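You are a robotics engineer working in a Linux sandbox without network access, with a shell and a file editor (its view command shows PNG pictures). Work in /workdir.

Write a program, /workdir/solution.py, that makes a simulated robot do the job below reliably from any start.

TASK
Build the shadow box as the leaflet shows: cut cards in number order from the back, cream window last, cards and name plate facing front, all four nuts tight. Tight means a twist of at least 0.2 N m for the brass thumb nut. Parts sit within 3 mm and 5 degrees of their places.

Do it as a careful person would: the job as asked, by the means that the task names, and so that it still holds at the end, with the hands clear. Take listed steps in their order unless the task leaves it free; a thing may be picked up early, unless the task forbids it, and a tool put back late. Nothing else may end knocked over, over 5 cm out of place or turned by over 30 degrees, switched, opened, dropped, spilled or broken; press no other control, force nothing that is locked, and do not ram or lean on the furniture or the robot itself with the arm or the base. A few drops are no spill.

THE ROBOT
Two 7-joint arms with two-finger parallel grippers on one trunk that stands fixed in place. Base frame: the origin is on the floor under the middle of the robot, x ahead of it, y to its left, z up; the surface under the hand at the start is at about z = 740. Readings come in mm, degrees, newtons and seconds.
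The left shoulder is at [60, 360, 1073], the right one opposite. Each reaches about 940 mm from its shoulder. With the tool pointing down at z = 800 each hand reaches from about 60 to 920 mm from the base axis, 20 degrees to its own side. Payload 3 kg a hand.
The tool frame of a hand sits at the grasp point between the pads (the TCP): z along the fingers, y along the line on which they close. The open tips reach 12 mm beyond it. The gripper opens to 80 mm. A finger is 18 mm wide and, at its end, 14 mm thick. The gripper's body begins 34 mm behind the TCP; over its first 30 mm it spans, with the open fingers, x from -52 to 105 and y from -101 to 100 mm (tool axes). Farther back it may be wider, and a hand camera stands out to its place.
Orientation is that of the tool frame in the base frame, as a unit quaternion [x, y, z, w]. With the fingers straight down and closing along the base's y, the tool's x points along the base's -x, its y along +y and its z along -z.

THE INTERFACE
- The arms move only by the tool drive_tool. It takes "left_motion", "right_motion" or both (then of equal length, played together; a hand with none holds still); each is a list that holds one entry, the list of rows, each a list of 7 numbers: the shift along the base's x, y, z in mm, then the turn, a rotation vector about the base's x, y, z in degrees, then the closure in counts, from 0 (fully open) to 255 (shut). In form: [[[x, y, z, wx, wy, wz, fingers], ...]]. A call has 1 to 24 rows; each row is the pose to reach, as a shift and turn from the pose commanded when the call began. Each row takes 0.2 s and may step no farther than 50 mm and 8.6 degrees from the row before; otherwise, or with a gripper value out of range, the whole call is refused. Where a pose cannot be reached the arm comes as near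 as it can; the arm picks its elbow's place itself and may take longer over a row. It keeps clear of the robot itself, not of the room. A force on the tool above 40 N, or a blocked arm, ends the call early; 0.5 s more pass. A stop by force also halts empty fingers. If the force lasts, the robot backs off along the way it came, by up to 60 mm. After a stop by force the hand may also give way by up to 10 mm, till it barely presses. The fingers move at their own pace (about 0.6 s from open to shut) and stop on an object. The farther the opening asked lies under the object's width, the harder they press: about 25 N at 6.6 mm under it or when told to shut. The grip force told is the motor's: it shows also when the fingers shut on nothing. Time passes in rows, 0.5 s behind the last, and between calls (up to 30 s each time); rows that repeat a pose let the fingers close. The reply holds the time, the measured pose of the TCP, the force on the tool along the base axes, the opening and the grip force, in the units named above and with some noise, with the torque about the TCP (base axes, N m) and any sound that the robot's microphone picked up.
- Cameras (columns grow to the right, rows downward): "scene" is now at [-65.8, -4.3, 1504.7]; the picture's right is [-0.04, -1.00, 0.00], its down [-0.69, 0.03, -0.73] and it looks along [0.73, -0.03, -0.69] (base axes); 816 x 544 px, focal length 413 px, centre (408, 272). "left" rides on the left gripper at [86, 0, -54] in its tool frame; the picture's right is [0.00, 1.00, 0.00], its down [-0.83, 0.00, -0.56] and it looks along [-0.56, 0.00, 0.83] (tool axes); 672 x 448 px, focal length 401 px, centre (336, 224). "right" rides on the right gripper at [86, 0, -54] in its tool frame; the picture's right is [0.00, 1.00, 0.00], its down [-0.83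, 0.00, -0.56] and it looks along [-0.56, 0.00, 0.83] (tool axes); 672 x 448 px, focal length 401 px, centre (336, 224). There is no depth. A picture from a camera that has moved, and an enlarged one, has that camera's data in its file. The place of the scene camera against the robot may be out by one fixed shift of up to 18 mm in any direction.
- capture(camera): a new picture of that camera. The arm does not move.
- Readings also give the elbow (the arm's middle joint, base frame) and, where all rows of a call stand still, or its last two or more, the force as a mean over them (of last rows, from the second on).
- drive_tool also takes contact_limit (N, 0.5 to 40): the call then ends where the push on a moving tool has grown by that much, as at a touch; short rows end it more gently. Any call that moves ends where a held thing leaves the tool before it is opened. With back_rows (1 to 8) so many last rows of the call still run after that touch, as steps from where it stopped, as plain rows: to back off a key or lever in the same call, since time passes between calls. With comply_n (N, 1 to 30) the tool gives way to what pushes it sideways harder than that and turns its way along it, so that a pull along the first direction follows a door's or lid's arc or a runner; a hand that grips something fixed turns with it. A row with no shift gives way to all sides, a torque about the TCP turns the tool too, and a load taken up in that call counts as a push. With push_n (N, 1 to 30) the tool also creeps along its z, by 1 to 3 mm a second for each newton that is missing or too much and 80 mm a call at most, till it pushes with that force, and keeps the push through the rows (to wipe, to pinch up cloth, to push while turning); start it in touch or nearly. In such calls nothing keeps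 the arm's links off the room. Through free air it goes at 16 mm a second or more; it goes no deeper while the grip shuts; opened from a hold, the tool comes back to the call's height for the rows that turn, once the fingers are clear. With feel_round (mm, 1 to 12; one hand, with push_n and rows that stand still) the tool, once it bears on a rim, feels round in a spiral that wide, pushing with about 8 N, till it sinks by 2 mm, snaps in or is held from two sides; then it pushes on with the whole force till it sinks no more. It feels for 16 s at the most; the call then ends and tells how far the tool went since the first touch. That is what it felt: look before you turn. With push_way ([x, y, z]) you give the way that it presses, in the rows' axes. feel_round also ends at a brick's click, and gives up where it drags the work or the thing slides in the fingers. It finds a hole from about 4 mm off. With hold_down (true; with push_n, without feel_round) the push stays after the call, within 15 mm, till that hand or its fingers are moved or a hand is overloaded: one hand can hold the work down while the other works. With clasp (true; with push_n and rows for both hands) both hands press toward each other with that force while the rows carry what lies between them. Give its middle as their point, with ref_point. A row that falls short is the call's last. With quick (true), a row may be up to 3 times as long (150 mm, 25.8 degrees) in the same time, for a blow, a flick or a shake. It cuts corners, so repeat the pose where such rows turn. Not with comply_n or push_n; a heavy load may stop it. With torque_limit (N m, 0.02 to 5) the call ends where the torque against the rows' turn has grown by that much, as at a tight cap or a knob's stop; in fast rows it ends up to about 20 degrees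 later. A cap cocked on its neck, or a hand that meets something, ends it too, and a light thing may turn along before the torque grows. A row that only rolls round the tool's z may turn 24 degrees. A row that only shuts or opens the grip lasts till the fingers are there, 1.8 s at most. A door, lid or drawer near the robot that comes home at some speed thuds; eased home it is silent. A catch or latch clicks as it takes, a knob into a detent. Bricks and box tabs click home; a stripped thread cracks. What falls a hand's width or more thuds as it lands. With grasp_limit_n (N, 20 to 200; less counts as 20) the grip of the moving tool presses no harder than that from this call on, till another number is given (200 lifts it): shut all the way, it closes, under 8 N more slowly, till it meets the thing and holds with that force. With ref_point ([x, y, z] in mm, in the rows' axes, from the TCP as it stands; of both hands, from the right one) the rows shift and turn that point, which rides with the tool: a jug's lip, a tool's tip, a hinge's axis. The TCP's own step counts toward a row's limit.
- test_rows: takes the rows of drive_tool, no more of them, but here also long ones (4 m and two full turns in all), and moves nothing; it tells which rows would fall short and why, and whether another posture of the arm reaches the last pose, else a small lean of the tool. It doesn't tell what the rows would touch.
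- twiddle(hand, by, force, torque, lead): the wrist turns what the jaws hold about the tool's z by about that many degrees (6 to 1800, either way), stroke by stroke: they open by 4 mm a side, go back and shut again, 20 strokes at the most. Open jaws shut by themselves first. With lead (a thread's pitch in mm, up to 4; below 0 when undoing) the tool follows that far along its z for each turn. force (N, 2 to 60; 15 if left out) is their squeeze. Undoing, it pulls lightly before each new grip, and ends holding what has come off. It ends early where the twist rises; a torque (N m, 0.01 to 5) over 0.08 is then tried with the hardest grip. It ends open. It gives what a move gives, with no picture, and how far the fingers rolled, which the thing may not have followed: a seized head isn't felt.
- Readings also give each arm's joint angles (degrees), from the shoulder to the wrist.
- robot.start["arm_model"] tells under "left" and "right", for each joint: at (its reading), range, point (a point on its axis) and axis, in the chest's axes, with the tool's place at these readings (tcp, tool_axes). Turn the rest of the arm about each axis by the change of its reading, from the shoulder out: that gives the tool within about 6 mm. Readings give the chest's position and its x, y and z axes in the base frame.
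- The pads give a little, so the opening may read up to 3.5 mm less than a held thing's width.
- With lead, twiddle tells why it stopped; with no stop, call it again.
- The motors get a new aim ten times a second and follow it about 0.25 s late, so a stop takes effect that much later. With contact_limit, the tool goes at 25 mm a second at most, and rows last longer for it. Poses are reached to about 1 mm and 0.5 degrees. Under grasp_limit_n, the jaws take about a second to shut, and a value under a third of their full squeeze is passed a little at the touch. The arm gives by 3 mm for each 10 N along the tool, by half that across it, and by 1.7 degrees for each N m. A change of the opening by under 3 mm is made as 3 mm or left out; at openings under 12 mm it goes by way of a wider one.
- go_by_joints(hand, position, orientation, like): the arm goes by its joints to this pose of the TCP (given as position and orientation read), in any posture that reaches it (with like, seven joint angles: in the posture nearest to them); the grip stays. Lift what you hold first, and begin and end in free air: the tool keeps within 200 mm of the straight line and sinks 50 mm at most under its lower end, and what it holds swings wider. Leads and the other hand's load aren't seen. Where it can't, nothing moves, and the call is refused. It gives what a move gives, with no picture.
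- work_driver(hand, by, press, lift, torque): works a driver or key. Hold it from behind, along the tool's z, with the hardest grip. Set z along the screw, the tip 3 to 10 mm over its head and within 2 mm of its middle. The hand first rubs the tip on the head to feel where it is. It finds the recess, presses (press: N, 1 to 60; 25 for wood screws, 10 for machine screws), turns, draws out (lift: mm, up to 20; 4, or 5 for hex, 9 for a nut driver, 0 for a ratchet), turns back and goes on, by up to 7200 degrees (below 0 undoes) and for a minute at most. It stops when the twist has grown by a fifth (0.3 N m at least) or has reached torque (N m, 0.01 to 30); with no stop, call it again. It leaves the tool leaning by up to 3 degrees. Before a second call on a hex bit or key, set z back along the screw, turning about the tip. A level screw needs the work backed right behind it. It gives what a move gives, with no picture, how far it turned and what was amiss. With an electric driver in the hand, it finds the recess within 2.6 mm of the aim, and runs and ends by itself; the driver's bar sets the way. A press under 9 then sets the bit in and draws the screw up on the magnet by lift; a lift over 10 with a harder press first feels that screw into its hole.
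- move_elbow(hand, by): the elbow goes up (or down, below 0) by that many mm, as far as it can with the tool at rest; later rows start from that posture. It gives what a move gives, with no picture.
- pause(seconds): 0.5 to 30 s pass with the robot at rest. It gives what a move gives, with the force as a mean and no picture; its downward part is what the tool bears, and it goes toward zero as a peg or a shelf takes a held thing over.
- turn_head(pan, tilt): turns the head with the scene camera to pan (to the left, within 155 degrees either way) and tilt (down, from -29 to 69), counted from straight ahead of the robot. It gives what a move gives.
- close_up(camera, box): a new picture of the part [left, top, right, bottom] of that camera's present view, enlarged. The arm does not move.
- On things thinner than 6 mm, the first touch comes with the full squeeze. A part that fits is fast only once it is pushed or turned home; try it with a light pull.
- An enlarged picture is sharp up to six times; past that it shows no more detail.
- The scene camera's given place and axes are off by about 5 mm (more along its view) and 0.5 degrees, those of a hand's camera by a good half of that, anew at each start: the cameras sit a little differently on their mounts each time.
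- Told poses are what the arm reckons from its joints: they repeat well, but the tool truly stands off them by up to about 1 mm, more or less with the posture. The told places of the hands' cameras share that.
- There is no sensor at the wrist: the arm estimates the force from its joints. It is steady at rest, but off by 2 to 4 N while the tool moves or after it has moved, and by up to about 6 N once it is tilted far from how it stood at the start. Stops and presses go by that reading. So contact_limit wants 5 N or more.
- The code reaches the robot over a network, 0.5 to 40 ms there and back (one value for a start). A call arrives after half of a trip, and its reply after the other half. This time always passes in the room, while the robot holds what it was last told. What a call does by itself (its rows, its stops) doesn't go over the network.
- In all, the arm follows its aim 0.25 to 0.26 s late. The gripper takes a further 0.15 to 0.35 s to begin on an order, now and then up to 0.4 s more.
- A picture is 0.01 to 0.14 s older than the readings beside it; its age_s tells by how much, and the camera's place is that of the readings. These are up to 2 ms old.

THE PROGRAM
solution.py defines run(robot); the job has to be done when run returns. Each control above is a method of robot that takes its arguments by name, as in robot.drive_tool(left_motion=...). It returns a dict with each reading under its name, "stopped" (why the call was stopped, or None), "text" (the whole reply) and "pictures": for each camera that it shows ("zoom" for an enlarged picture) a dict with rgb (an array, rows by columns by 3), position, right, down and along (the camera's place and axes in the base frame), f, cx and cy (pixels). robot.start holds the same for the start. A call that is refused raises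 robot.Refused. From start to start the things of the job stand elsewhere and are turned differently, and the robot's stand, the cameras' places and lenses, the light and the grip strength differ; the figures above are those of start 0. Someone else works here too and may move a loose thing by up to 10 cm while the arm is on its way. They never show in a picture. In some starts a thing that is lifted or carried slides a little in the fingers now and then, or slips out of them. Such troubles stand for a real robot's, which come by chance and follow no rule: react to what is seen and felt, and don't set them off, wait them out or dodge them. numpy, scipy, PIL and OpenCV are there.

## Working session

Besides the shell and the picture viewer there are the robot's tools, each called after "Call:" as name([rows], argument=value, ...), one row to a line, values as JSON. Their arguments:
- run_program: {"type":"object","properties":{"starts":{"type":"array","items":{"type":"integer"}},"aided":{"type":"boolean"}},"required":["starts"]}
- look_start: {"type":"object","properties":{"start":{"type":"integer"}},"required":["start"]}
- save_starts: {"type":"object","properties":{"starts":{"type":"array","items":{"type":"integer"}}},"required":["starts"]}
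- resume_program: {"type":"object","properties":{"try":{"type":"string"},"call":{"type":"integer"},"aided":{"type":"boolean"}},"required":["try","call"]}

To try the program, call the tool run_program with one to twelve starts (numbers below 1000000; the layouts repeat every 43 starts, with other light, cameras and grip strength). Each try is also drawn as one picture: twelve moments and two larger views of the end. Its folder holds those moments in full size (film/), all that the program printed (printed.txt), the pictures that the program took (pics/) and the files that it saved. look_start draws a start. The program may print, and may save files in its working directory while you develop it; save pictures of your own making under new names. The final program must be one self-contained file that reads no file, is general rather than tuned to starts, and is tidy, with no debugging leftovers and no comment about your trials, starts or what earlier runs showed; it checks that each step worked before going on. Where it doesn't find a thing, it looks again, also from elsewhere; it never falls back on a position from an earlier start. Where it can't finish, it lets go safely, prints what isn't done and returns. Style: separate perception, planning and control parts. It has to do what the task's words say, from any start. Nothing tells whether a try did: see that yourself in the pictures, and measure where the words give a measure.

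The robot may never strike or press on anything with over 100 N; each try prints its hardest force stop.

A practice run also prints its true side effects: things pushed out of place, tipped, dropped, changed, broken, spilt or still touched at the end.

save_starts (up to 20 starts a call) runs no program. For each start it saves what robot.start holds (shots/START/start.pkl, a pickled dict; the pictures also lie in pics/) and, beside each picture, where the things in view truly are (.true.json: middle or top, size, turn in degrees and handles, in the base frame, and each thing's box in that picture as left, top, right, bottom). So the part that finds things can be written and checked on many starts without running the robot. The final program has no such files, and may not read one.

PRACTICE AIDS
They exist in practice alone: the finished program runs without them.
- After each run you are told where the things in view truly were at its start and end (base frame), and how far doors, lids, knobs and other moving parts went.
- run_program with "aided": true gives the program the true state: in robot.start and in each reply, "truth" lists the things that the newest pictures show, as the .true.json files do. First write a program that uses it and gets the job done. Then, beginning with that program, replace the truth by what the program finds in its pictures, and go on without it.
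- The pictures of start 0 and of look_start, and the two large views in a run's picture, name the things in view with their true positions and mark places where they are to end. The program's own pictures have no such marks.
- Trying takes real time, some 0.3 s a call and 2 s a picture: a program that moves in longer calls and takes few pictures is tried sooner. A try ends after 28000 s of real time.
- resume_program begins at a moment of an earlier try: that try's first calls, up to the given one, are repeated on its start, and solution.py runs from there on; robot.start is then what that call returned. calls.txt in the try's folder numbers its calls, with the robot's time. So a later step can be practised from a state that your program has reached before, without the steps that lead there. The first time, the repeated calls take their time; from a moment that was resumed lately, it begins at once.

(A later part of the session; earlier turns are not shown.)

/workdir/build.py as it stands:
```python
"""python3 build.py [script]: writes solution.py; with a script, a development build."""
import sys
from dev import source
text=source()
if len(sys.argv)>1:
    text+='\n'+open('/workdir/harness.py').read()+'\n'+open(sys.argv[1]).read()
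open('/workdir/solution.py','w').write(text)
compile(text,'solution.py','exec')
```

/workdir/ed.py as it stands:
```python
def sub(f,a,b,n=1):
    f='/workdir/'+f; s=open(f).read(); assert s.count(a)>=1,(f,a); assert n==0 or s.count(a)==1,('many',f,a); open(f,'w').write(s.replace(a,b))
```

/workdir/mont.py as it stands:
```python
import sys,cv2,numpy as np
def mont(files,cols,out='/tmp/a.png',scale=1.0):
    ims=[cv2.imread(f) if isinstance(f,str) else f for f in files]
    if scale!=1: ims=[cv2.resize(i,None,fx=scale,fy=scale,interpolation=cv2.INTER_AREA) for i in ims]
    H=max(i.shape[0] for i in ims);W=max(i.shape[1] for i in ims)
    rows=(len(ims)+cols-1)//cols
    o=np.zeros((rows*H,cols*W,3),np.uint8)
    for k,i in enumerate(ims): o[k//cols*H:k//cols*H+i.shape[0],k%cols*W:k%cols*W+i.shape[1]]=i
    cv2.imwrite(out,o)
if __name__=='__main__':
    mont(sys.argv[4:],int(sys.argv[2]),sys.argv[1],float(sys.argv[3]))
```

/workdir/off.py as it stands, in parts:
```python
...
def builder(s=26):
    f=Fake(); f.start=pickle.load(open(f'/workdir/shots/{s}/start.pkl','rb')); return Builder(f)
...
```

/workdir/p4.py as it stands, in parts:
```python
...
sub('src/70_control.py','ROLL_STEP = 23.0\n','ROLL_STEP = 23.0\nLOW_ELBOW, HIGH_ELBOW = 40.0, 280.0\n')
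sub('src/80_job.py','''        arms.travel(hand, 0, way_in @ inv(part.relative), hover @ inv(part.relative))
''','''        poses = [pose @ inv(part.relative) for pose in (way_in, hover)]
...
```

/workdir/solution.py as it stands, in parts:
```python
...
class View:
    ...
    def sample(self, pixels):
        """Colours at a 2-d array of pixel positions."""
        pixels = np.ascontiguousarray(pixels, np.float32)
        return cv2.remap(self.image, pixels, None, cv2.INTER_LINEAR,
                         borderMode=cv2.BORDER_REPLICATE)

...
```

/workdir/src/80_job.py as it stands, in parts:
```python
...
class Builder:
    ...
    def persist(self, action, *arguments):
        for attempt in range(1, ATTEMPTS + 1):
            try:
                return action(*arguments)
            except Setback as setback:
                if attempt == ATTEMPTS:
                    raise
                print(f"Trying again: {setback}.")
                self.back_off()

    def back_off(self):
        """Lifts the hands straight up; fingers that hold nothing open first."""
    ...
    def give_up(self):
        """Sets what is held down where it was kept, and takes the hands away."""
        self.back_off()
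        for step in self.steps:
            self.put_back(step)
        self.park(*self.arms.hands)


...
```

View /tmp/m.png

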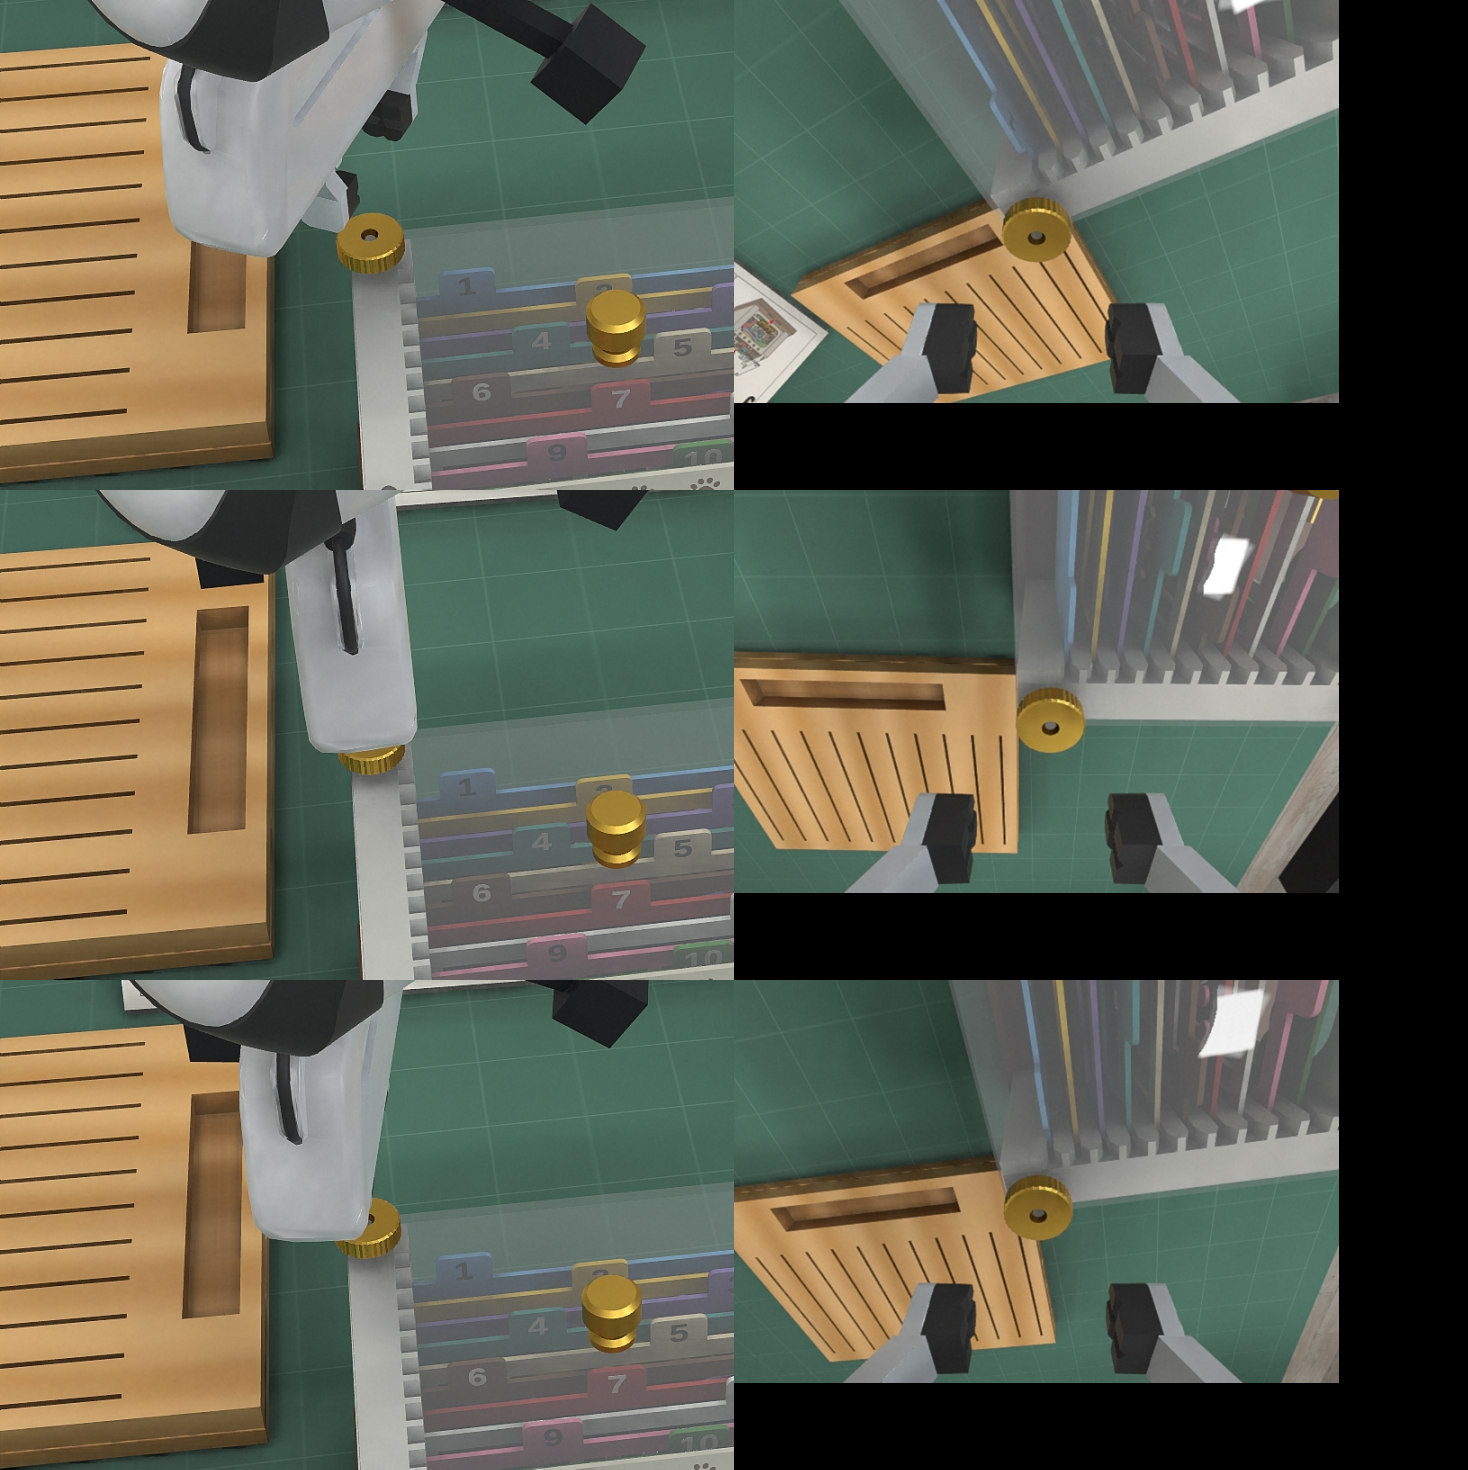

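```bash
cd /workdir && python3 - <<'E'
from ed import sub
sub('src/80_job.py','''    except Setback as setback:
        print(f"Stopped: {setback}. Not done: {', '.join(builder.to_do)}.")
        try:
            builder.give_up()
        except Setback as trouble:
            print(f"The hands could not be taken away: {trouble}.")
''','''    except Exception as reason:
        print(f"Stopped: {reason}. Not done: {', '.join(builder.to_do)}.")
        try:
            builder.give_up()
        except Setback as setback:
            print(f"The hands could not be taken away: {setback}.")
''')
E
python3 build.py && python3 lint.py | head -1; tail -14 solution.py; grep -n "print(" solution.py; md5sum solution.py; cp -r src src_old3; python3 -c "
import random; random.seed(20261230); print([ (n,n%43) for n in random.sample(range(200,1000000),16)])"
```

```text
undefined: set()
        self.park(*self.arms.hands)


def run(robot):
    builder = Builder(robot)
    try:
        builder.build()
        print("The shadow box is built.")
    except Exception as reason:
        print(f"Stopped: {reason}. Not done: {', '.join(builder.to_do)}.")
        try:
            builder.give_up()
        except Setback as setback:
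            print(f"The hands could not be taken away: {setback}.")
1559:                print(f"Trying again: {setback}.")
1965:        print("The shadow box is built.")
1967:        print(f"Stopped: {reason}. Not done: {', '.join(builder.to_do)}.")
1971:            print(f"The hands could not be taken away: {setback}.")
13aa878266464687db398bab8eeb2a01  solution.py
[(769762, 19), (201229, 32), (594419, 30), (894688, 30), (586131, 41), (878220, 31), (727953, 6), (261771, 30), (713634, 6), (172674, 29), (927529, 19), (815780, 27), (744740, 23), (479572, 36), (576242, 42), (864882, 23)]
```

Call:
run_program(starts=[40,41,42,769762,201229,594419])

```text
start 40: the program ran to its end; ended at 1666 s after 670 calls; force stops 0; side effects: none; picture: runs/050_start40/film.png
truly, at the start (base frame, mm): shadow box base middle [732.0, -140.0, 814.0], turned -88.0 degrees; grooved side middle [715.0, 22.0, 808.0], turned 90.0 degrees; grooved side middle [715.0, -519.0, 814.0], turned -90.0 degrees; blue cut card middle [787.0, 137.0, 807.0], turned -90.0 degrees; yellow cut card middle [622.0, 137.0, 807.0], turned -90.0 degrees; purple cut card middle [717.0, 137.0, 807.0], turned -90.0 degrees; teal cut card middle [835.0, 137.0, 807.0], turned -90.0 degrees; beige cut card middle [670.0, 137.0, 807.0], turned -90.0 degrees; brown cut card middle [764.0, 137.0, 807.0], turned -90.0 degrees; red cut card middle [599.0, 137.0, 807.0], turned -90.0 degrees; white cut card middle [693.0, 137.0, 807.0], turned -90.0 degrees; pink cut card middle [811.0, 137.0, 807.0], turned -90.0 degrees; green cut card middle [646.0, 137.0, 808.0], turned -90.0 degrees; cream window card middle [740.0, 137.0, 808.0], turned -90.0 degrees; clear top plate middle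 [763.0, -388.0, 784.0], turned -90.0 degrees; brass name plate middle [610.0, -388.0, 769.0], turned -90.0 degrees
truly, at the end (base frame, mm): shadow box base middle [482.0, -142.0, 814.0], turned -93.0 degrees; grooved side middle [495.0, -59.0, 818.0], turned 87.0 degrees; grooved side middle [486.0, -227.0, 818.0], turned -93.0 degrees; blue cut card middle [546.0, -146.0, 817.0], turned -93.0 degrees; yellow cut card middle [535.0, -145.0, 817.0], turned -93.0 degrees; purple cut card middle [524.0, -144.0, 817.0], turned -93.0 degrees; teal cut card middle [513.0, -144.0, 817.0], turned -93.0 degrees; beige cut card middle [501.0, -143.0, 817.0], turned -93.0 degrees; brown cut card middle [490.0, -143.0, 817.0], turned -93.0 degrees; red cut card middle [479.0, -142.0, 817.0], turned -93.0 degrees; white cut card middle [469.0, -142.0, 817.0], turned -93.0 degrees; pink cut card middle [457.0, -142.0, 817.0], turned -93.0 degrees; green cut card middle [446.0, -142.0, 817.0], turned -93.0 degrees; cream window card middle [435.0, -141.0, 817.0], turned -93.0 degrees; clear top plate middle [490.0, -143.0, 888.0], turned -93.0 degrees; brass name plate middle [406.0, -138.0, 766.0], turned -93.0 degrees
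The shadow box is built.

start 41: the program ran to its end; ended at 1492 s after 571 calls; force stops 0; side effects: none; picture: runs/050_start41/film.png
truly, at the start (base frame, mm): shadow box base middle [668.0, -145.0, 814.0], turned -175.0 degrees; grooved side middle [715.0, 22.0, 808.0], turned 90.0 degrees; grooved side middle [715.0, -519.0, 814.0], turned -90.0 degrees; blue cut card middle [787.0, 137.0, 807.0], turned -90.0 degrees; yellow cut card middle [622.0, 137.0, 807.0], turned -90.0 degrees; purple cut card middle [717.0, 137.0, 807.0], turned -90.0 degrees; teal cut card middle [835.0, 137.0, 807.0], turned -90.0 degrees; beige cut card middle [670.0, 137.0, 807.0], turned -90.0 degrees; brown cut card middle [764.0, 137.0, 807.0], turned -90.0 degrees; red cut card middle [599.0, 137.0, 807.0], turned -90.0 degrees; white cut card middle [693.0, 137.0, 807.0], turned -90.0 degrees; pink cut card middle [811.0, 137.0, 807.0], turned -90.0 degrees; green cut card middle [646.0, 137.0, 808.0], turned -90.0 degrees; cream window card middle [740.0, 137.0, 808.0], turned -90.0 degrees; clear top plate middle [763.0, -388.0, 784.0], turned -90.0 degrees; brass name plate middle [610.0, -388.0, 769.0], turned -90.0 degrees
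truly, at the end (base frame, mm): shadow box base middle [480.0, -138.0, 814.0], turned -90.0 degrees; grooved side middle [487.0, -55.0, 818.0], turned 90.0 degrees; grooved side middle [487.0, -223.0, 818.0], turned -90.0 degrees; blue cut card middle [543.0, -138.0, 817.0], turned -90.0 degrees; yellow cut card middle [532.0, -139.0, 817.0], turned -90.0 degrees; purple cut card middle [521.0, -138.0, 817.0], turned -90.0 degrees; teal cut card middle [509.0, -138.0, 817.0], turned -90.0 degrees; beige cut card middle [498.0, -138.0, 817.0], turned -90.0 degrees; brown cut card middle [487.0, -138.0, 817.0], turned -90.0 degrees; red cut card middle [476.0, -138.0, 817.0], turned -90.0 degrees; white cut card middle [466.0, -139.0, 817.0], turned -90.0 degrees; pink cut card middle [454.0, -138.0, 817.0], turned -90.0 degrees; green cut card middle [443.0, -139.0, 817.0], turned -90.0 degrees; cream window card middle [432.0, -139.0, 817.0], turned -90.0 degrees; clear top plate middle [488.0, -139.0, 888.0], turned -90.0 degrees; brass name plate middle [404.0, -138.0, 766.0], turned -90.0 degrees
Trying again: the yellow card 2 does not go in.
The shadow box is built.

start 42: the program ran to its end; ended at 1464 s after 578 calls; force stops 0; side effects: none; picture: runs/050_start42/film.png
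truly, at the start (base frame, mm): shadow box base middle [761.0, -39.0, 814.0], turned 13.0 degrees; grooved side middle [765.0, 122.0, 808.0], turned 90.0 degrees; grooved side middle [763.0, -426.0, 814.0], turned -90.0 degrees; blue cut card middle [837.0, 237.0, 807.0], turned -90.0 degrees; yellow cut card middle [672.0, 237.0, 807.0], turned -90.0 degrees; purple cut card middle [767.0, 237.0, 807.0], turned -90.0 degrees; teal cut card middle [885.0, 237.0, 807.0], turned -90.0 degrees; beige cut card middle [720.0, 237.0, 807.0], turned -90.0 degrees; brown cut card middle [814.0, 237.0, 807.0], turned -90.0 degrees; red cut card middle [649.0, 237.0, 807.0], turned -90.0 degrees; white cut card middle [743.0, 237.0, 807.0], turned -90.0 degrees; pink cut card middle [861.0, 237.0, 807.0], turned -90.0 degrees; green cut card middle [696.0, 237.0, 808.0], turned -90.0 degrees; cream window card middle [790.0, 237.0, 808.0], turned -90.0 degrees; clear top plate middle [812.0, -295.0, 784.0], turned -90.0 degrees; brass name plate middle [659.0, -294.0, 769.0], turned -90.0 degrees
truly, at the end (base frame, mm): shadow box base middle [495.0, -43.0, 814.0], turned -91.0 degrees; grooved side middle [503.0, 42.0, 818.0], turned 89.0 degrees; grooved side middle [502.0, -126.0, 818.0], turned -90.0 degrees; blue cut card middle [557.0, -43.0, 817.0], turned -90.0 degrees; yellow cut card middle [547.0, -42.0, 817.0], turned -90.0 degrees; purple cut card middle [536.0, -42.0, 817.0], turned -90.0 degrees; teal cut card middle [525.0, -42.0, 817.0], turned -90.0 degrees; beige cut card middle [514.0, -42.0, 817.0], turned -90.0 degrees; brown cut card middle [503.0, -42.0, 817.0], turned -90.0 degrees; red cut card middle [492.0, -42.0, 817.0], turned -90.0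 degrees; white cut card middle [480.0, -42.0, 817.0], turned -90.0 degrees; pink cut card middle [469.0, -42.0, 817.0], turned -90.0 degrees; green cut card middle [458.0, -42.0, 817.0], turned -90.0 degrees; cream window card middle [448.0, -41.0, 817.0], turned -90.0 degrees; clear top plate middle [503.0, -43.0, 888.0], turned -91.0 degrees; brass name plate middle [419.0, -42.0, 766.0], turned -90.0 degrees
The shadow box is built.

start 769762: the program ran to its end; ended at 1415 s after 554 calls; force stops 0; side effects: none; picture: runs/050_start769762/film.png
truly, at the start (base frame, mm): shadow box base middle [707.0, 5.0, 814.0], turned -97.0 degrees; grooved side middle [715.0, 172.0, 808.0], turned 90.0 degrees; grooved side middle [715.0, -369.0, 814.0], turned -90.0 degrees; blue cut card middle [787.0, 287.0, 807.0], turned -90.0 degrees; yellow cut card middle [622.0, 287.0, 807.0], turned -90.0 degrees; purple cut card middle [717.0, 287.0, 807.0], turned -90.0 degrees; teal cut card middle [835.0, 287.0, 807.0], turned -90.0 degrees; beige cut card middle [670.0, 287.0, 807.0], turned -90.0 degrees; brown cut card middle [764.0, 287.0, 807.0], turned -90.0 degrees; red cut card middle [599.0, 287.0, 807.0], turned -90.0 degrees; white cut card middle [693.0, 287.0, 807.0], turned -90.0 degrees; pink cut card middle [811.0, 287.0, 807.0], turned -90.0 degrees; green cut card middle [646.0, 287.0, 808.0], turned -90.0 degrees; cream window card middle [740.0, 287.0, 808.0], turned -90.0 degrees; clear top plate middle [763.0, -238.0, 784.0], turned -90.0 degrees; brass name plate middle [610.0, -238.0, 769.0], turned -90.0 degrees
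truly, at the end (base frame, mm): shadow box base middle [531.0, 9.0, 814.0], turned -92.0 degrees; grooved side middle [542.0, 93.0, 818.0], turned 88.0 degrees; grooved side middle [537.0, -76.0, 818.0], turned -92.0 degrees; blue cut card middle [594.0, 8.0, 817.0], turned -92.0 degrees; yellow cut card middle [583.0, 8.0, 817.0], turned -92.0 degrees; purple cut card middle [572.0, 8.0, 817.0], turned -92.0 degrees; teal cut card middle [561.0, 8.0, 817.0], turned -92.0 degrees; beige cut card middle [550.0, 8.0, 817.0], turned -92.0 degrees; brown cut card middle [539.0, 8.0, 817.0], turned -92.0 degrees; red cut card middle [528.0, 8.0, 817.0], turned -92.0 degrees; white cut card middle [517.0, 9.0, 817.0], turned -92.0 degrees; pink cut card middle [506.0, 10.0, 817.0], turned -92.0 degrees; green cut card middle [495.0, 9.0, 817.0], turned -92.0 degrees; cream window card middle [484.0, 9.0, 817.0], turned -92.0 degrees; clear top plate middle [539.0, 8.0, 888.0], turned -92.0 degrees; brass name plate middle [454.0, 11.0, 766.0], turned -92.0 degrees
Trying again: the nut 1 is not home.
The shadow box is built.

start 201229: the program ran to its end; ended at 1401 s after 543 calls; force stops 0; side effects: none; picture: runs/050_start201229/film.png
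truly, at the start (base frame, mm): shadow box base middle [723.0, -24.0, 814.0], turned -91.0 degrees; grooved side middle [715.0, 122.0, 808.0], turned 90.0 degrees; grooved side middle [715.0, -419.0, 814.0], turned -90.0 degrees; blue cut card middle [787.0, 237.0, 807.0], turned -90.0 degrees; yellow cut card middle [622.0, 237.0, 807.0], turned -90.0 degrees; purple cut card middle [717.0, 237.0, 807.0], turned -90.0 degrees; teal cut card middle [835.0, 237.0, 807.0], turned -90.0 degrees; beige cut card middle [670.0, 237.0, 807.0], turned -90.0 degrees; brown cut card middle [764.0, 237.0, 807.0], turned -90.0 degrees; red cut card middle [599.0, 237.0, 807.0], turned -90.0 degrees; white cut card middle [693.0, 237.0, 807.0], turned -90.0 degrees; pink cut card middle [811.0, 237.0, 807.0], turned -90.0 degrees; green cut card middle [646.0, 237.0, 808.0], turned -90.0 degrees; cream window card middle [740.0, 237.0, 808.0], turned -90.0 degrees; clear top plate middle [763.0, -288.0, 784.0], turned -90.0 degrees; brass name plate middle [610.0, -288.0, 769.0], turned -90.0 degrees
truly, at the end (base frame, mm): shadow box base middle [528.0, -40.0, 814.0], turned -91.0 degrees; grooved side middle [537.0, 43.0, 818.0], turned 89.0 degrees; grooved side middle [534.0, -125.0, 818.0], turned -91.0 degrees; blue cut card middle [591.0, -41.0, 817.0], turned -91.0 degrees; yellow cut card middle [580.0, -41.0, 817.0], turned -91.0 degrees; purple cut card middle [569.0, -41.0, 817.0], turned -91.0 degrees; teal cut card middle [558.0, -42.0, 817.0], turned -91.0 degrees; beige cut card middle [547.0, -41.0, 817.0], turned -91.0 degrees; brown cut card middle [536.0, -41.0, 817.0], turned -91.0 degrees; red cut card middle [525.0, -40.0, 817.0], turned -91.0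 degrees; white cut card middle [514.0, -41.0, 817.0], turned -91.0 degrees; pink cut card middle [503.0, -40.0, 817.0], turned -91.0 degrees; green cut card middle [492.0, -41.0, 817.0], turned -91.0 degrees; cream window card middle [481.0, -40.0, 817.0], turned -91.0 degrees; clear top plate middle [536.0, -40.0, 888.0], turned -91.0 degrees; brass name plate middle [452.0, -39.0, 766.0], turned -91.0 degrees
Trying again: the nut 3 is not in its place.
The shadow box is built.

start 594419: the program ran to its end; ended at 1444 s after 565 calls; force stops 0; side effects: none; picture: runs/050_start594419/film.png
truly, at the start (base frame, mm): shadow box base middle [710.0, -62.0, 814.0], turned 8.0 degrees; grooved side middle [715.0, 122.0, 808.0], turned 90.0 degrees; grooved side middle [713.0, -447.0, 814.0], turned -90.0 degrees; blue cut card middle [787.0, 237.0, 807.0], turned -90.0 degrees; yellow cut card middle [622.0, 237.0, 807.0], turned -90.0 degrees; purple cut card middle [717.0, 237.0, 807.0], turned -90.0 degrees; teal cut card middle [835.0, 237.0, 807.0], turned -90.0 degrees; beige cut card middle [670.0, 237.0, 807.0], turned -90.0 degrees; brown cut card middle [764.0, 237.0, 807.0], turned -90.0 degrees; red cut card middle [599.0, 237.0, 807.0], turned -90.0 degrees; white cut card middle [693.0, 237.0, 807.0], turned -90.0 degrees; pink cut card middle [811.0, 237.0, 807.0], turned -90.0 degrees; green cut card middle [646.0, 237.0, 808.0], turned -90.0 degrees; cream window card middle [740.0, 237.0, 808.0], turned -90.0 degrees; clear top plate middle [762.0, -316.0, 784.0], turned -90.0 degrees; brass name plate middle [609.0, -315.0, 769.0], turned -90.0 degrees
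truly, at the end (base frame, mm): shadow box base middle [531.0, -55.0, 814.0], turned -90.0 degrees; grooved side middle [539.0, 29.0, 818.0], turned 90.0 degrees; grooved side middle [539.0, -139.0, 818.0], turned -90.0 degrees; blue cut card middle [594.0, -55.0, 817.0], turned -90.0 degrees; yellow cut card middle [583.0, -56.0, 817.0], turned -90.0 degrees; purple cut card middle [572.0, -55.0, 817.0], turned -90.0 degrees; teal cut card middle [561.0, -55.0, 817.0], turned -90.0 degrees; beige cut card middle [550.0, -55.0, 817.0], turned -90.0 degrees; brown cut card middle [539.0, -55.0, 817.0], turned -90.0 degrees; red cut card middle [528.0, -55.0, 817.0], turned -90.0 degrees; white cut card middle [517.0, -56.0, 817.0], turned -90.0 degrees; pink cut card middle [506.0, -56.0, 817.0], turned -90.0 degrees; green cut card middle [496.0, -55.0, 817.0], turned -90.0 degrees; cream window card middle [484.0, -54.0, 817.0], turned -90.0 degrees; clear top plate middle [539.0, -56.0, 888.0], turned -90.0 degrees; brass name plate middle [455.0, -55.0, 766.0], turned -90.0 degrees
Trying again: stopped in row 5 (left hand): the held thing left the tool; the commanded pose is now the measured one.
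The shadow box is built.
```

```bash
cd /workdir && F=""; for s in 40 41 42 769762 201229 594419; do F="$F $(ls runs/050_start$s/pics/*zoom.png | sort | tail -1)"; done; echo $F; python3 mont.py /tmp/m.png 2 0.9 $F
```

```text
runs/050_start40/pics/727_zoom.png runs/050_start41/pics/626_zoom.png runs/050_start42/pics/633_zoom.png runs/050_start769762/pics/610_zoom.png runs/050_start201229/pics/598_zoom.png runs/050_start594419/pics/618_zoom.png
```

View /tmp/m.png

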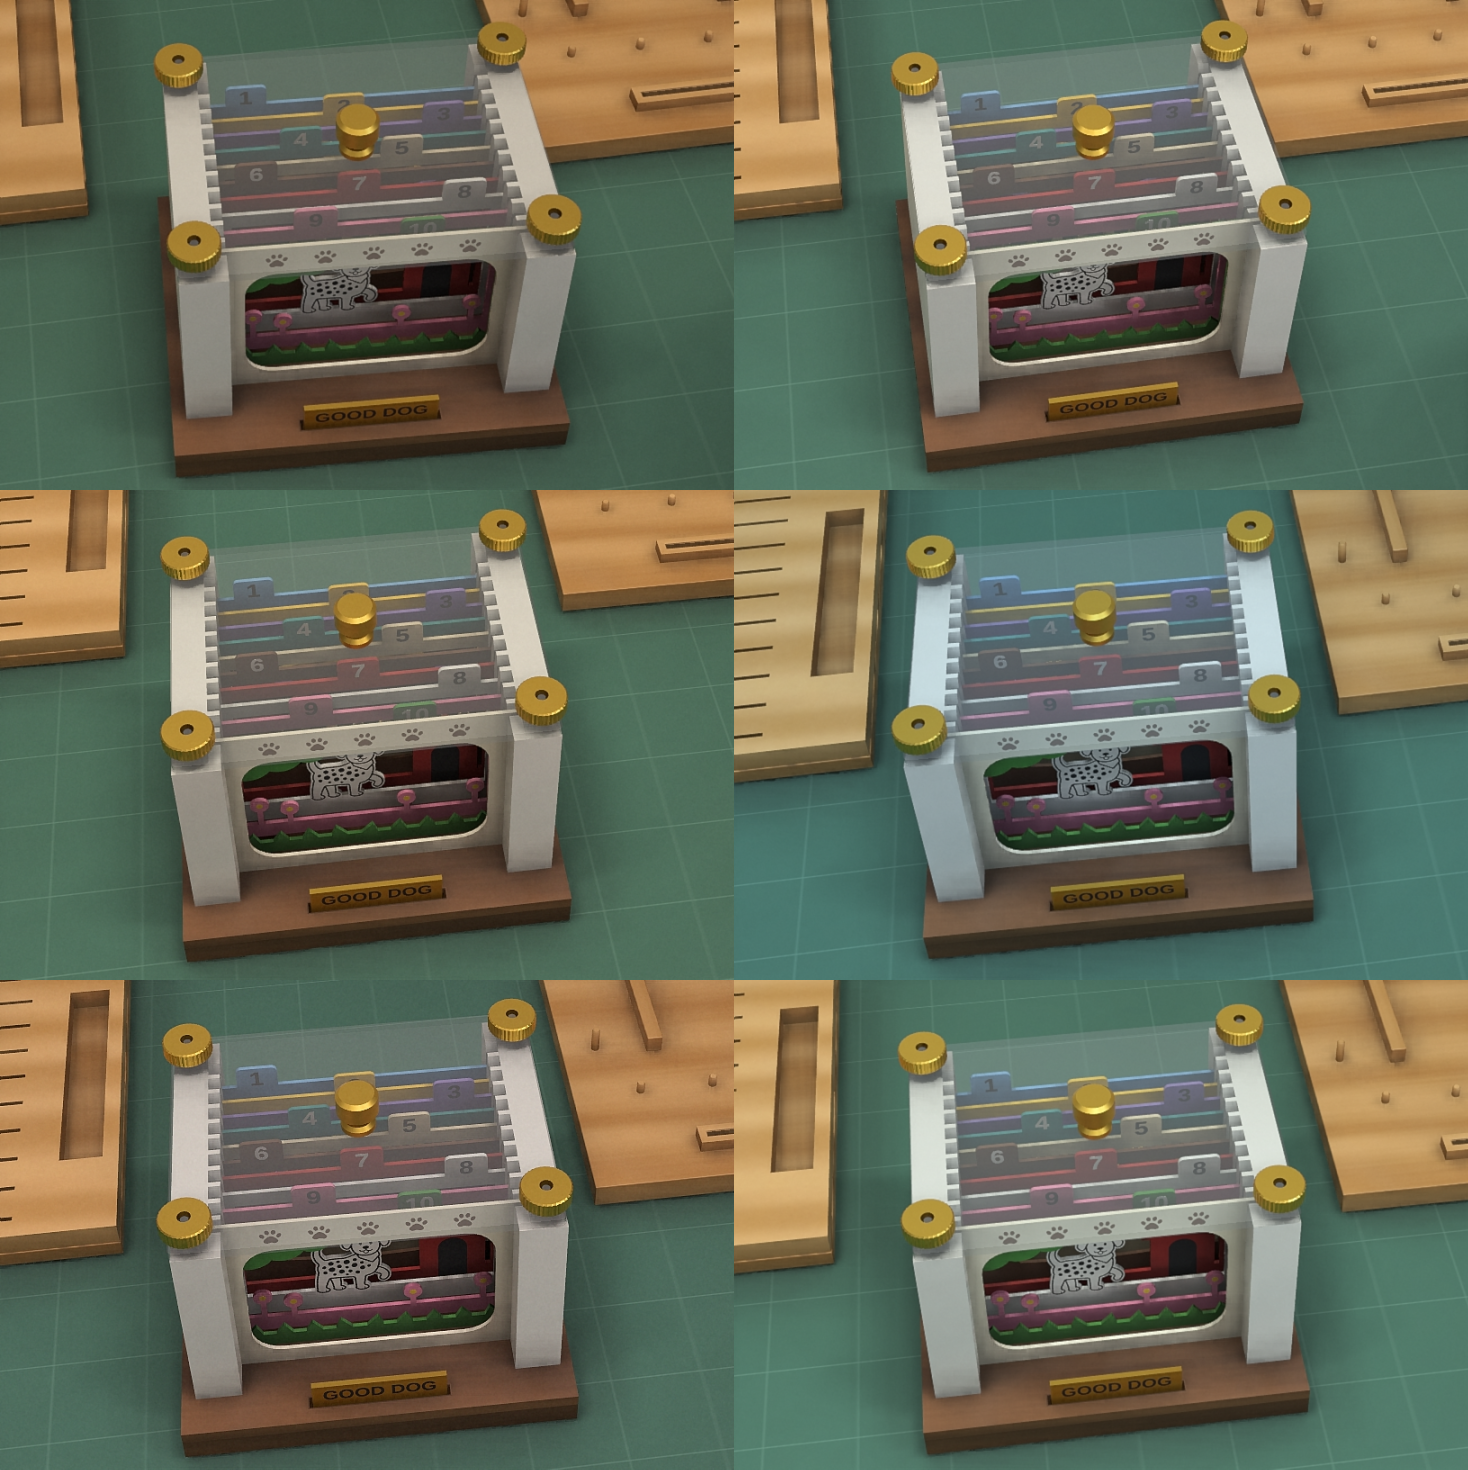

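View /workdir/runs/050_start594419/film.png

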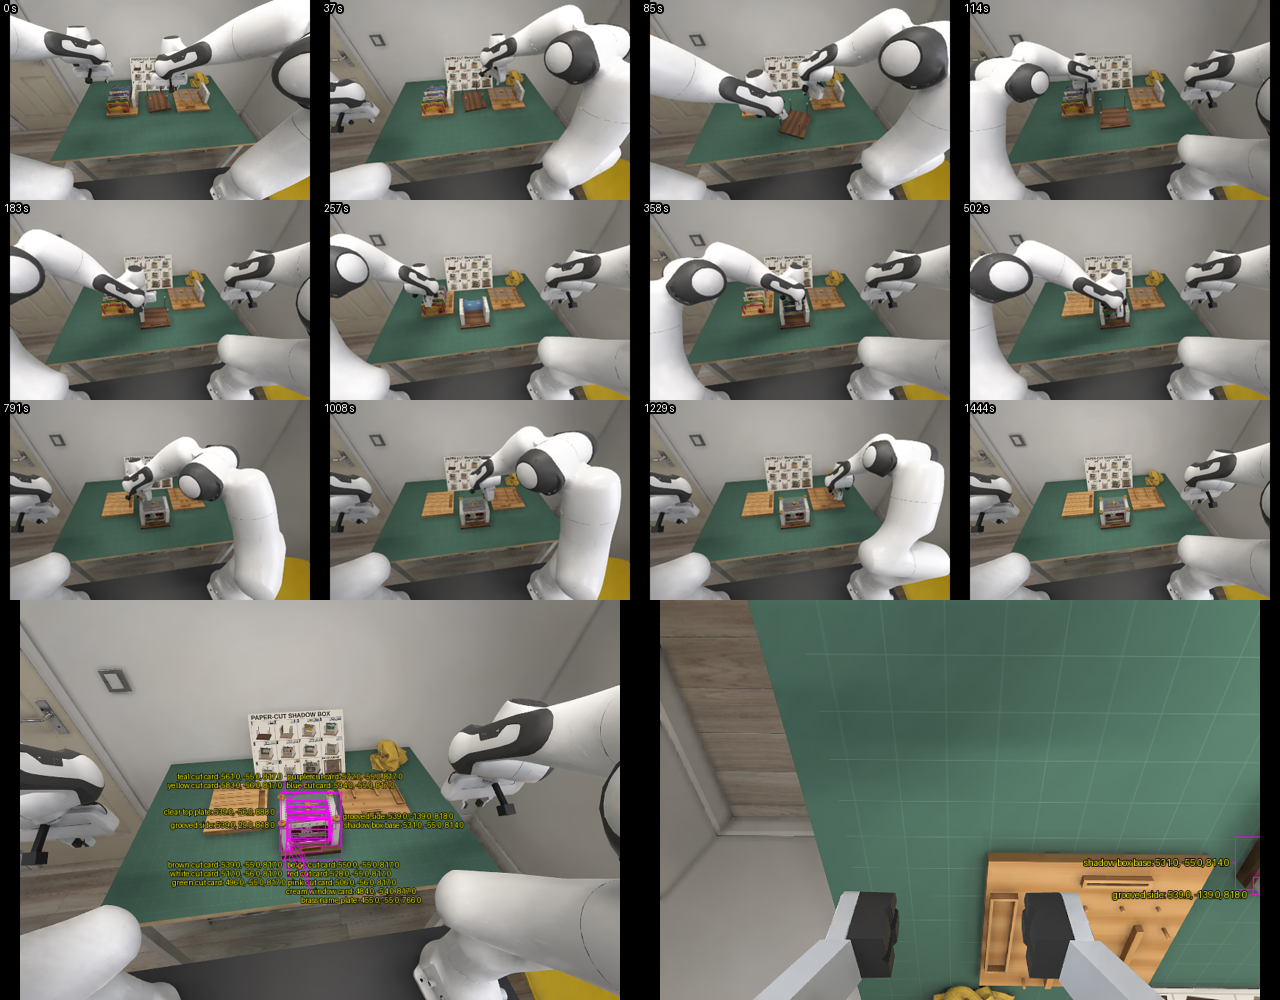

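```bash
cd /workdir && grep -h -i "twiddle" runs/*/printed.txt | sed -E 's/^\[[0-9]+ t=[0-9]+\] //; s/[0-9]+\.[0-9]+/N/g; s/[0-9]+/N/g' | cut -c1-220 | sort | uniq -c | sort -rn | head -20; ls runs | tr '\n' ' ' | cut -c1-2500; for f in e1 e2 e3 e4 e5; do echo "--- $f"; cut -c1-200 $f.py | head -40; done
```

```text
     81 twiddle ['fingers rolled: N', 'strokes: N']
     18 twiddle ['fingers rolled: N', 'strokes: N', 'stopped: the twist at the wrist rose to the torque asked for']
     11 STOPPED twiddle the twist at the wrist rose to the torque asked for [N, N, N] [N, -N, N]
      8 twiddle ['stops so far: N, the hardest at N N', 'fingers rolled: N', 'strokes: N']
      6 STOPPED twiddle the twist at the wrist rose to the torque asked for [N, N, N] [N, N, N]
      5 STOPPED twiddle the twist at the wrist rose to the torque asked for
      4 twiddle ['stops so far: N, the hardest at N N', 'fingers rolled: N', 'strokes: N', 'stopped: the twist at the wrist rose to the torque asked for']
      3 twiddle (np.floatN(N), N) (N, None) force [-N -N  N] at [ N -N  N] roll N
      3 twiddle (N, N) (N, None) force [-N  N  N] at [ N -N  N] roll N
      2 twiddle (np.floatN(N), N) (N, None) force [-N -N -N] at [ N -N  N] roll N
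      2 twiddle (np.floatN(N), N) (N, None) force [ N -N -N] at [N  N N] roll N
      2 twiddle (np.floatN(N), N) (N, None) force [ N -N -N. ] at [ N -N  N] roll N
      2 twiddle (np.floatN(N), N) (N, None) force [ N -N  N] at [N -N N] roll N
      2 twiddle (np.floatN(N), N) (N, None) force [ N -N  N] at [N  N N] roll N
      2 twiddle (np.floatN(N), N) (N, None) force [ N -N  N. ] at [N  N N] roll N
      2 twiddle (np.floatN(N), N) (N, 'the twist at the wrist rose to the torque asked for') force [ N -N -N] at [N  N N] roll -N
      2 twiddle (np.floatN(N), N) (N, 'the twist at the wrist rose to the torque asked for') force [ N -N  N] at [N -N N] roll -N
      2 twiddle (N, N) False force [-N -N -N] at [ N -N  N] roll N
      2 twiddle (N, N) (N, None) force [N N N] at [ N -N  N] roll N
      2 twiddle (N, N) (N, None) force [-N  N -N] at [ N -N  N] roll N
002_start1 004_start0 005_start6 006_start0 007_start0 008_start18 009_start18 009_start6 010_start26 011_start26 012_start26 013_start26 014_start26 015_start26 016_start26 017_start26 018_start26 019_start26 020_start26 021_start26 022_start26 023_start26 024_start26 025_start26 026_start0 026_start1 026_start10 026_start11 026_start2 026_start3 026_start4 026_start5 026_start6 026_start7 026_start8 026_start9 027_start26 028_start26 029_start26 030_start18 030_start4 031_start4 032_start4 033_start4 034_start18 034_start24 035_start18 036_start24 037_start1 037_start21 037_start31 037_start33 038_start1 039_start33 040_start1 041_start4 041_start53 042_start46 042_start58 042_start63 042_start68 042_start74 042_start81 043_start74 044_start0 044_start15 044_start20 044_start25 044_start27 044_start36 044_start5 044_start9 045_start0 045_start15 045_start20 045_start25 045_start27 045_start36 045_start5 045_start9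 046_start100 046_start117 047_start74 048_start130 048_start137 048_start144 048_start151 048_start158 048_start165 049_start130 049_start151 049_start158 049_start165 049_start172 049_start179 050_start201229 050_start40 050_start41 050_start42 050_start594419 050_start769762 
--- e1
def run(robot):
    b=begin(robot,'030_start4/mark_install14.pkl'); a=b.arms; h=a.right
    R=robot; h.read(robot.start)
    def go(z=0,d=0,c=255,n=1,hold=0,**k):
        rows=[[0,0,z*(i+1)/n,0,0,-d*(i+1)/n,c] for i in range(n)]
        t0=go.t; r=R.drive_tool(right_motion=[rows+rows[-1:]*hold],**k); h.read(r); go.t=r['time']
        if r['stopped'] or 'crack' in r['text'] or 'sound' in r['text']: print('  !!',r['stopped'],[l for l in r['text'].split('\n') if 'sound' in l or 'crack' in l])
        return r
    go.t=0
    C=lambda w:int(255*(1-w/80))
    def to(j,w=39):
        go(0,0,C(w),2)
        while abs(j-h.roll)>3:
            d=np.clip(j-h.roll,-160,160); go(0,d,C(w),max(1,math.ceil(abs(d)/22)))
    nut=b.bench.nuts[0]; nut.put(b.bench.base,BOX_NUTS[0],SEATED)
    go(1.5,0,C(39)); to(-120); print(h.pose[:3,3],h.roll)
    K=Knurl(b,h,nut)
    def rep(tag,mid=1.5): print(f'{tag:22s} t={go.t:.0f} j7={h.roll:.0f}',K(mid),h.pose[:3,3],flush=True)
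    go(0,0,255,2); go(0,0,255,2); rep('shut',0)
    for i in range(6): go(0,6,255,3); rep('slow 6')
    for i in range(2):
        go(0,80,255,4); rep('fast slip 80')
    for i in range(6):
        to(-120); rep('  back',0) if i==0 else 0
        go(0,144,255,6); rep('impact 39')
    for i in range(4):
        to(-120,60); go(0,168,255,7); rep('impact 60')
    for step in (70,48,25.5):
        try:
            to(-160); n=min(6,int(179/step)); go(0,step*n,255,n,quick=True); rep(f'quick {step}')
            for i in range(3):
                to(-160); go(0,step*n,255,n,quick=True); rep(f'quick {step}')
        except R.Refused as e: print('refused',step,e)
    to(0)
--- e2
def run(robot):
    b=begin(robot,'030_start4/mark_install14.pkl'); a=b.arms; h=a.right
    R=robot; h.read(robot.start)
    def go(z=0,d=0,c=255,n=1,hold=0,**k):
        rows=[[0,0,z*(i+1)/n,0,0,-d*(i+1)/n,c] for i in range(n)]
        t0=go.t; r=R.drive_tool(right_motion=[rows+rows[-1:]*hold],**k); h.read(r); go.t=r['time']
        if r['stopped'] or 'crack' in r['text'] or 'sound' in r['text']: print('  !!',r['stopped'],[l for l in r['text'].split('\n') if 'sound' in l or 'crack' in l])
        return r
    go.t=0
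    C=lambda w:int(255*(1-w/80))
    def to(j,w=39):
        go(0,0,C(w),2)
        while abs(j-h.roll)>3:
            d=np.clip(j-h.roll,-160,160); go(0,d,C(w),max(1,math.ceil(abs(d)/22)))
    nut=b.bench.nuts[0]; nut.put(b.bench.base,BOX_NUTS[0],SEATED)
    go(1.5,0,C(39)); to(-120); print(h.pose[:3,3],h.roll)
    K=Knurl(b,h,nut)
    def rep(tag,mid=1.5): print(f'{tag:22s} t={go.t:.0f} j7={h.roll:.0f}',K(mid),h.pose[:3,3],flush=True)
    def blows(step,pat,n):
        to(-185)
        rows=[[0,0,0,0,0,-step*(i+1),pat[i%len(pat)]] for i in range(n)]
        try: r=R.drive_tool(right_motion=[rows])
        except R.Refused as e: print('refused',e); return
        h.read(r); t0=go.t; go.t=r['time']; rep(f'{step} {pat} {go.t-t0:.1f}s {r["stopped"]}',2)
    S=255
    for k in range(3):
        blows(12,[S,S,C(34),C(34)],24)
        blows(12,[S,C(34)],24)
        blows(23,[S,S,C(34),C(34)],12)
        blows(23,[S,C(40)],12)
        blows(6,[S,S,C(34)],24)
    to(0)
--- e3
def run(robot):
    b=begin(robot,'037_start1/mark_install2.pkl'); arms=b.arms; B=b.bench
    b.work_place=B.base.pose
    try:
        b.park(*arms.hands); log([h.joints for h in arms.hands])
        old=B.base.pose; b.work_place=old@twist(-40,70,0,yaw=20); b.persist(b.bring_base); b.park(*arms.hands); log([h.joints for h in arms.hands])
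        b.work_place=old; B.place(B.base,old)
        for i in (3,4): b.persist(b.install,b.steps[i])
        step=b.steps[13]; _t=step.target; step.target=lambda bench:_t(bench)@twist(2.6)
        b.persist(b.install,step); b.park(*arms.hands); log([h.joints for h in arms.hands])
        step=b.steps[5]; b.lift(step,b.reach_for(step)); b.aim(step); b.give_up()
    except Exception: traceback.print_exc(file=sys.stdout)
--- e4
def run(robot):
    b=begin(robot,'042_start74/mark_bring_base.pkl')
    for i in (8,3,11,6,9,4,8,3,15,13,1,14):
        step=b.steps[i]; log('=====','install%d'%i,step.part.name)
        try:
            b.lift(step,b.reach_for(step))
            hover=raised(shifted(step.target(b.bench),z=step.entry+10),CLEAR_Z)
            b.arms.travel(step.hand,0,hover@inv(step.part.relative))
            b.bench.predict()
            b.bench.measure([step.part],[b.cameras.zoom(b.bench.outline(step.part)),b.cameras.capture(step.hand)])
            b.put_back(step)
        except Setback as s:
            b.back_off(); b.park(*b.arms.hands); truth('card','side','plate')
--- e5
def run(robot):
    b=begin(robot); rng=seeded(robot)
    order=[0,1,[13,14][rng.integers(2)]]
    plan_drops({i:rng.uniform(0.2,0.95) for i in order})
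    b.persist(b.survey); b.persist(b.bring_base); out=[]
    for i in order:
        step=b.steps[i]; log('=====','install%d'%i,step.part.name)
        try:
            b.lift(step,b.reach_for(step)); b.aim(step); P.drop=None; b.put_back(step); continue
        except Setback as s:
            b.back_off()
        if not step.part.lost: continue
        b.park(*b.arms.hands); mark('drop%d'%i); spot=step.part.pose[:3,3].copy(); spot[2]=TABLE_Z+40
        views=[b.cameras.zoom([spot+(x,y,0) for x in (-170,170) for y in (-170,170)],0)]+b.look_round(step.hand,spot,(-60,20,100))
        r=P.capture(camera='scene'); T=[t for t in r['truth'] if 'card' not in t['name']]
        pickle.dump(dict(views=[v.tag for v in views],truth=T,step=i),open('drop%d.pkl'%i,'wb'))
        t=min([t for t in T if ['side','side','name','top'][min(i,i-11 if i>1 else i)] in t['name']],key=lambda t:norm(t['centre'][:2]-spot[:2]))
        out.append(f"{step.part.name} from {spot[:2]} -> {t['centre']} yaw {t['yaw']} tilt {t['tilt']}")
    print('.'*1500); print(*out,sep='\n')
```

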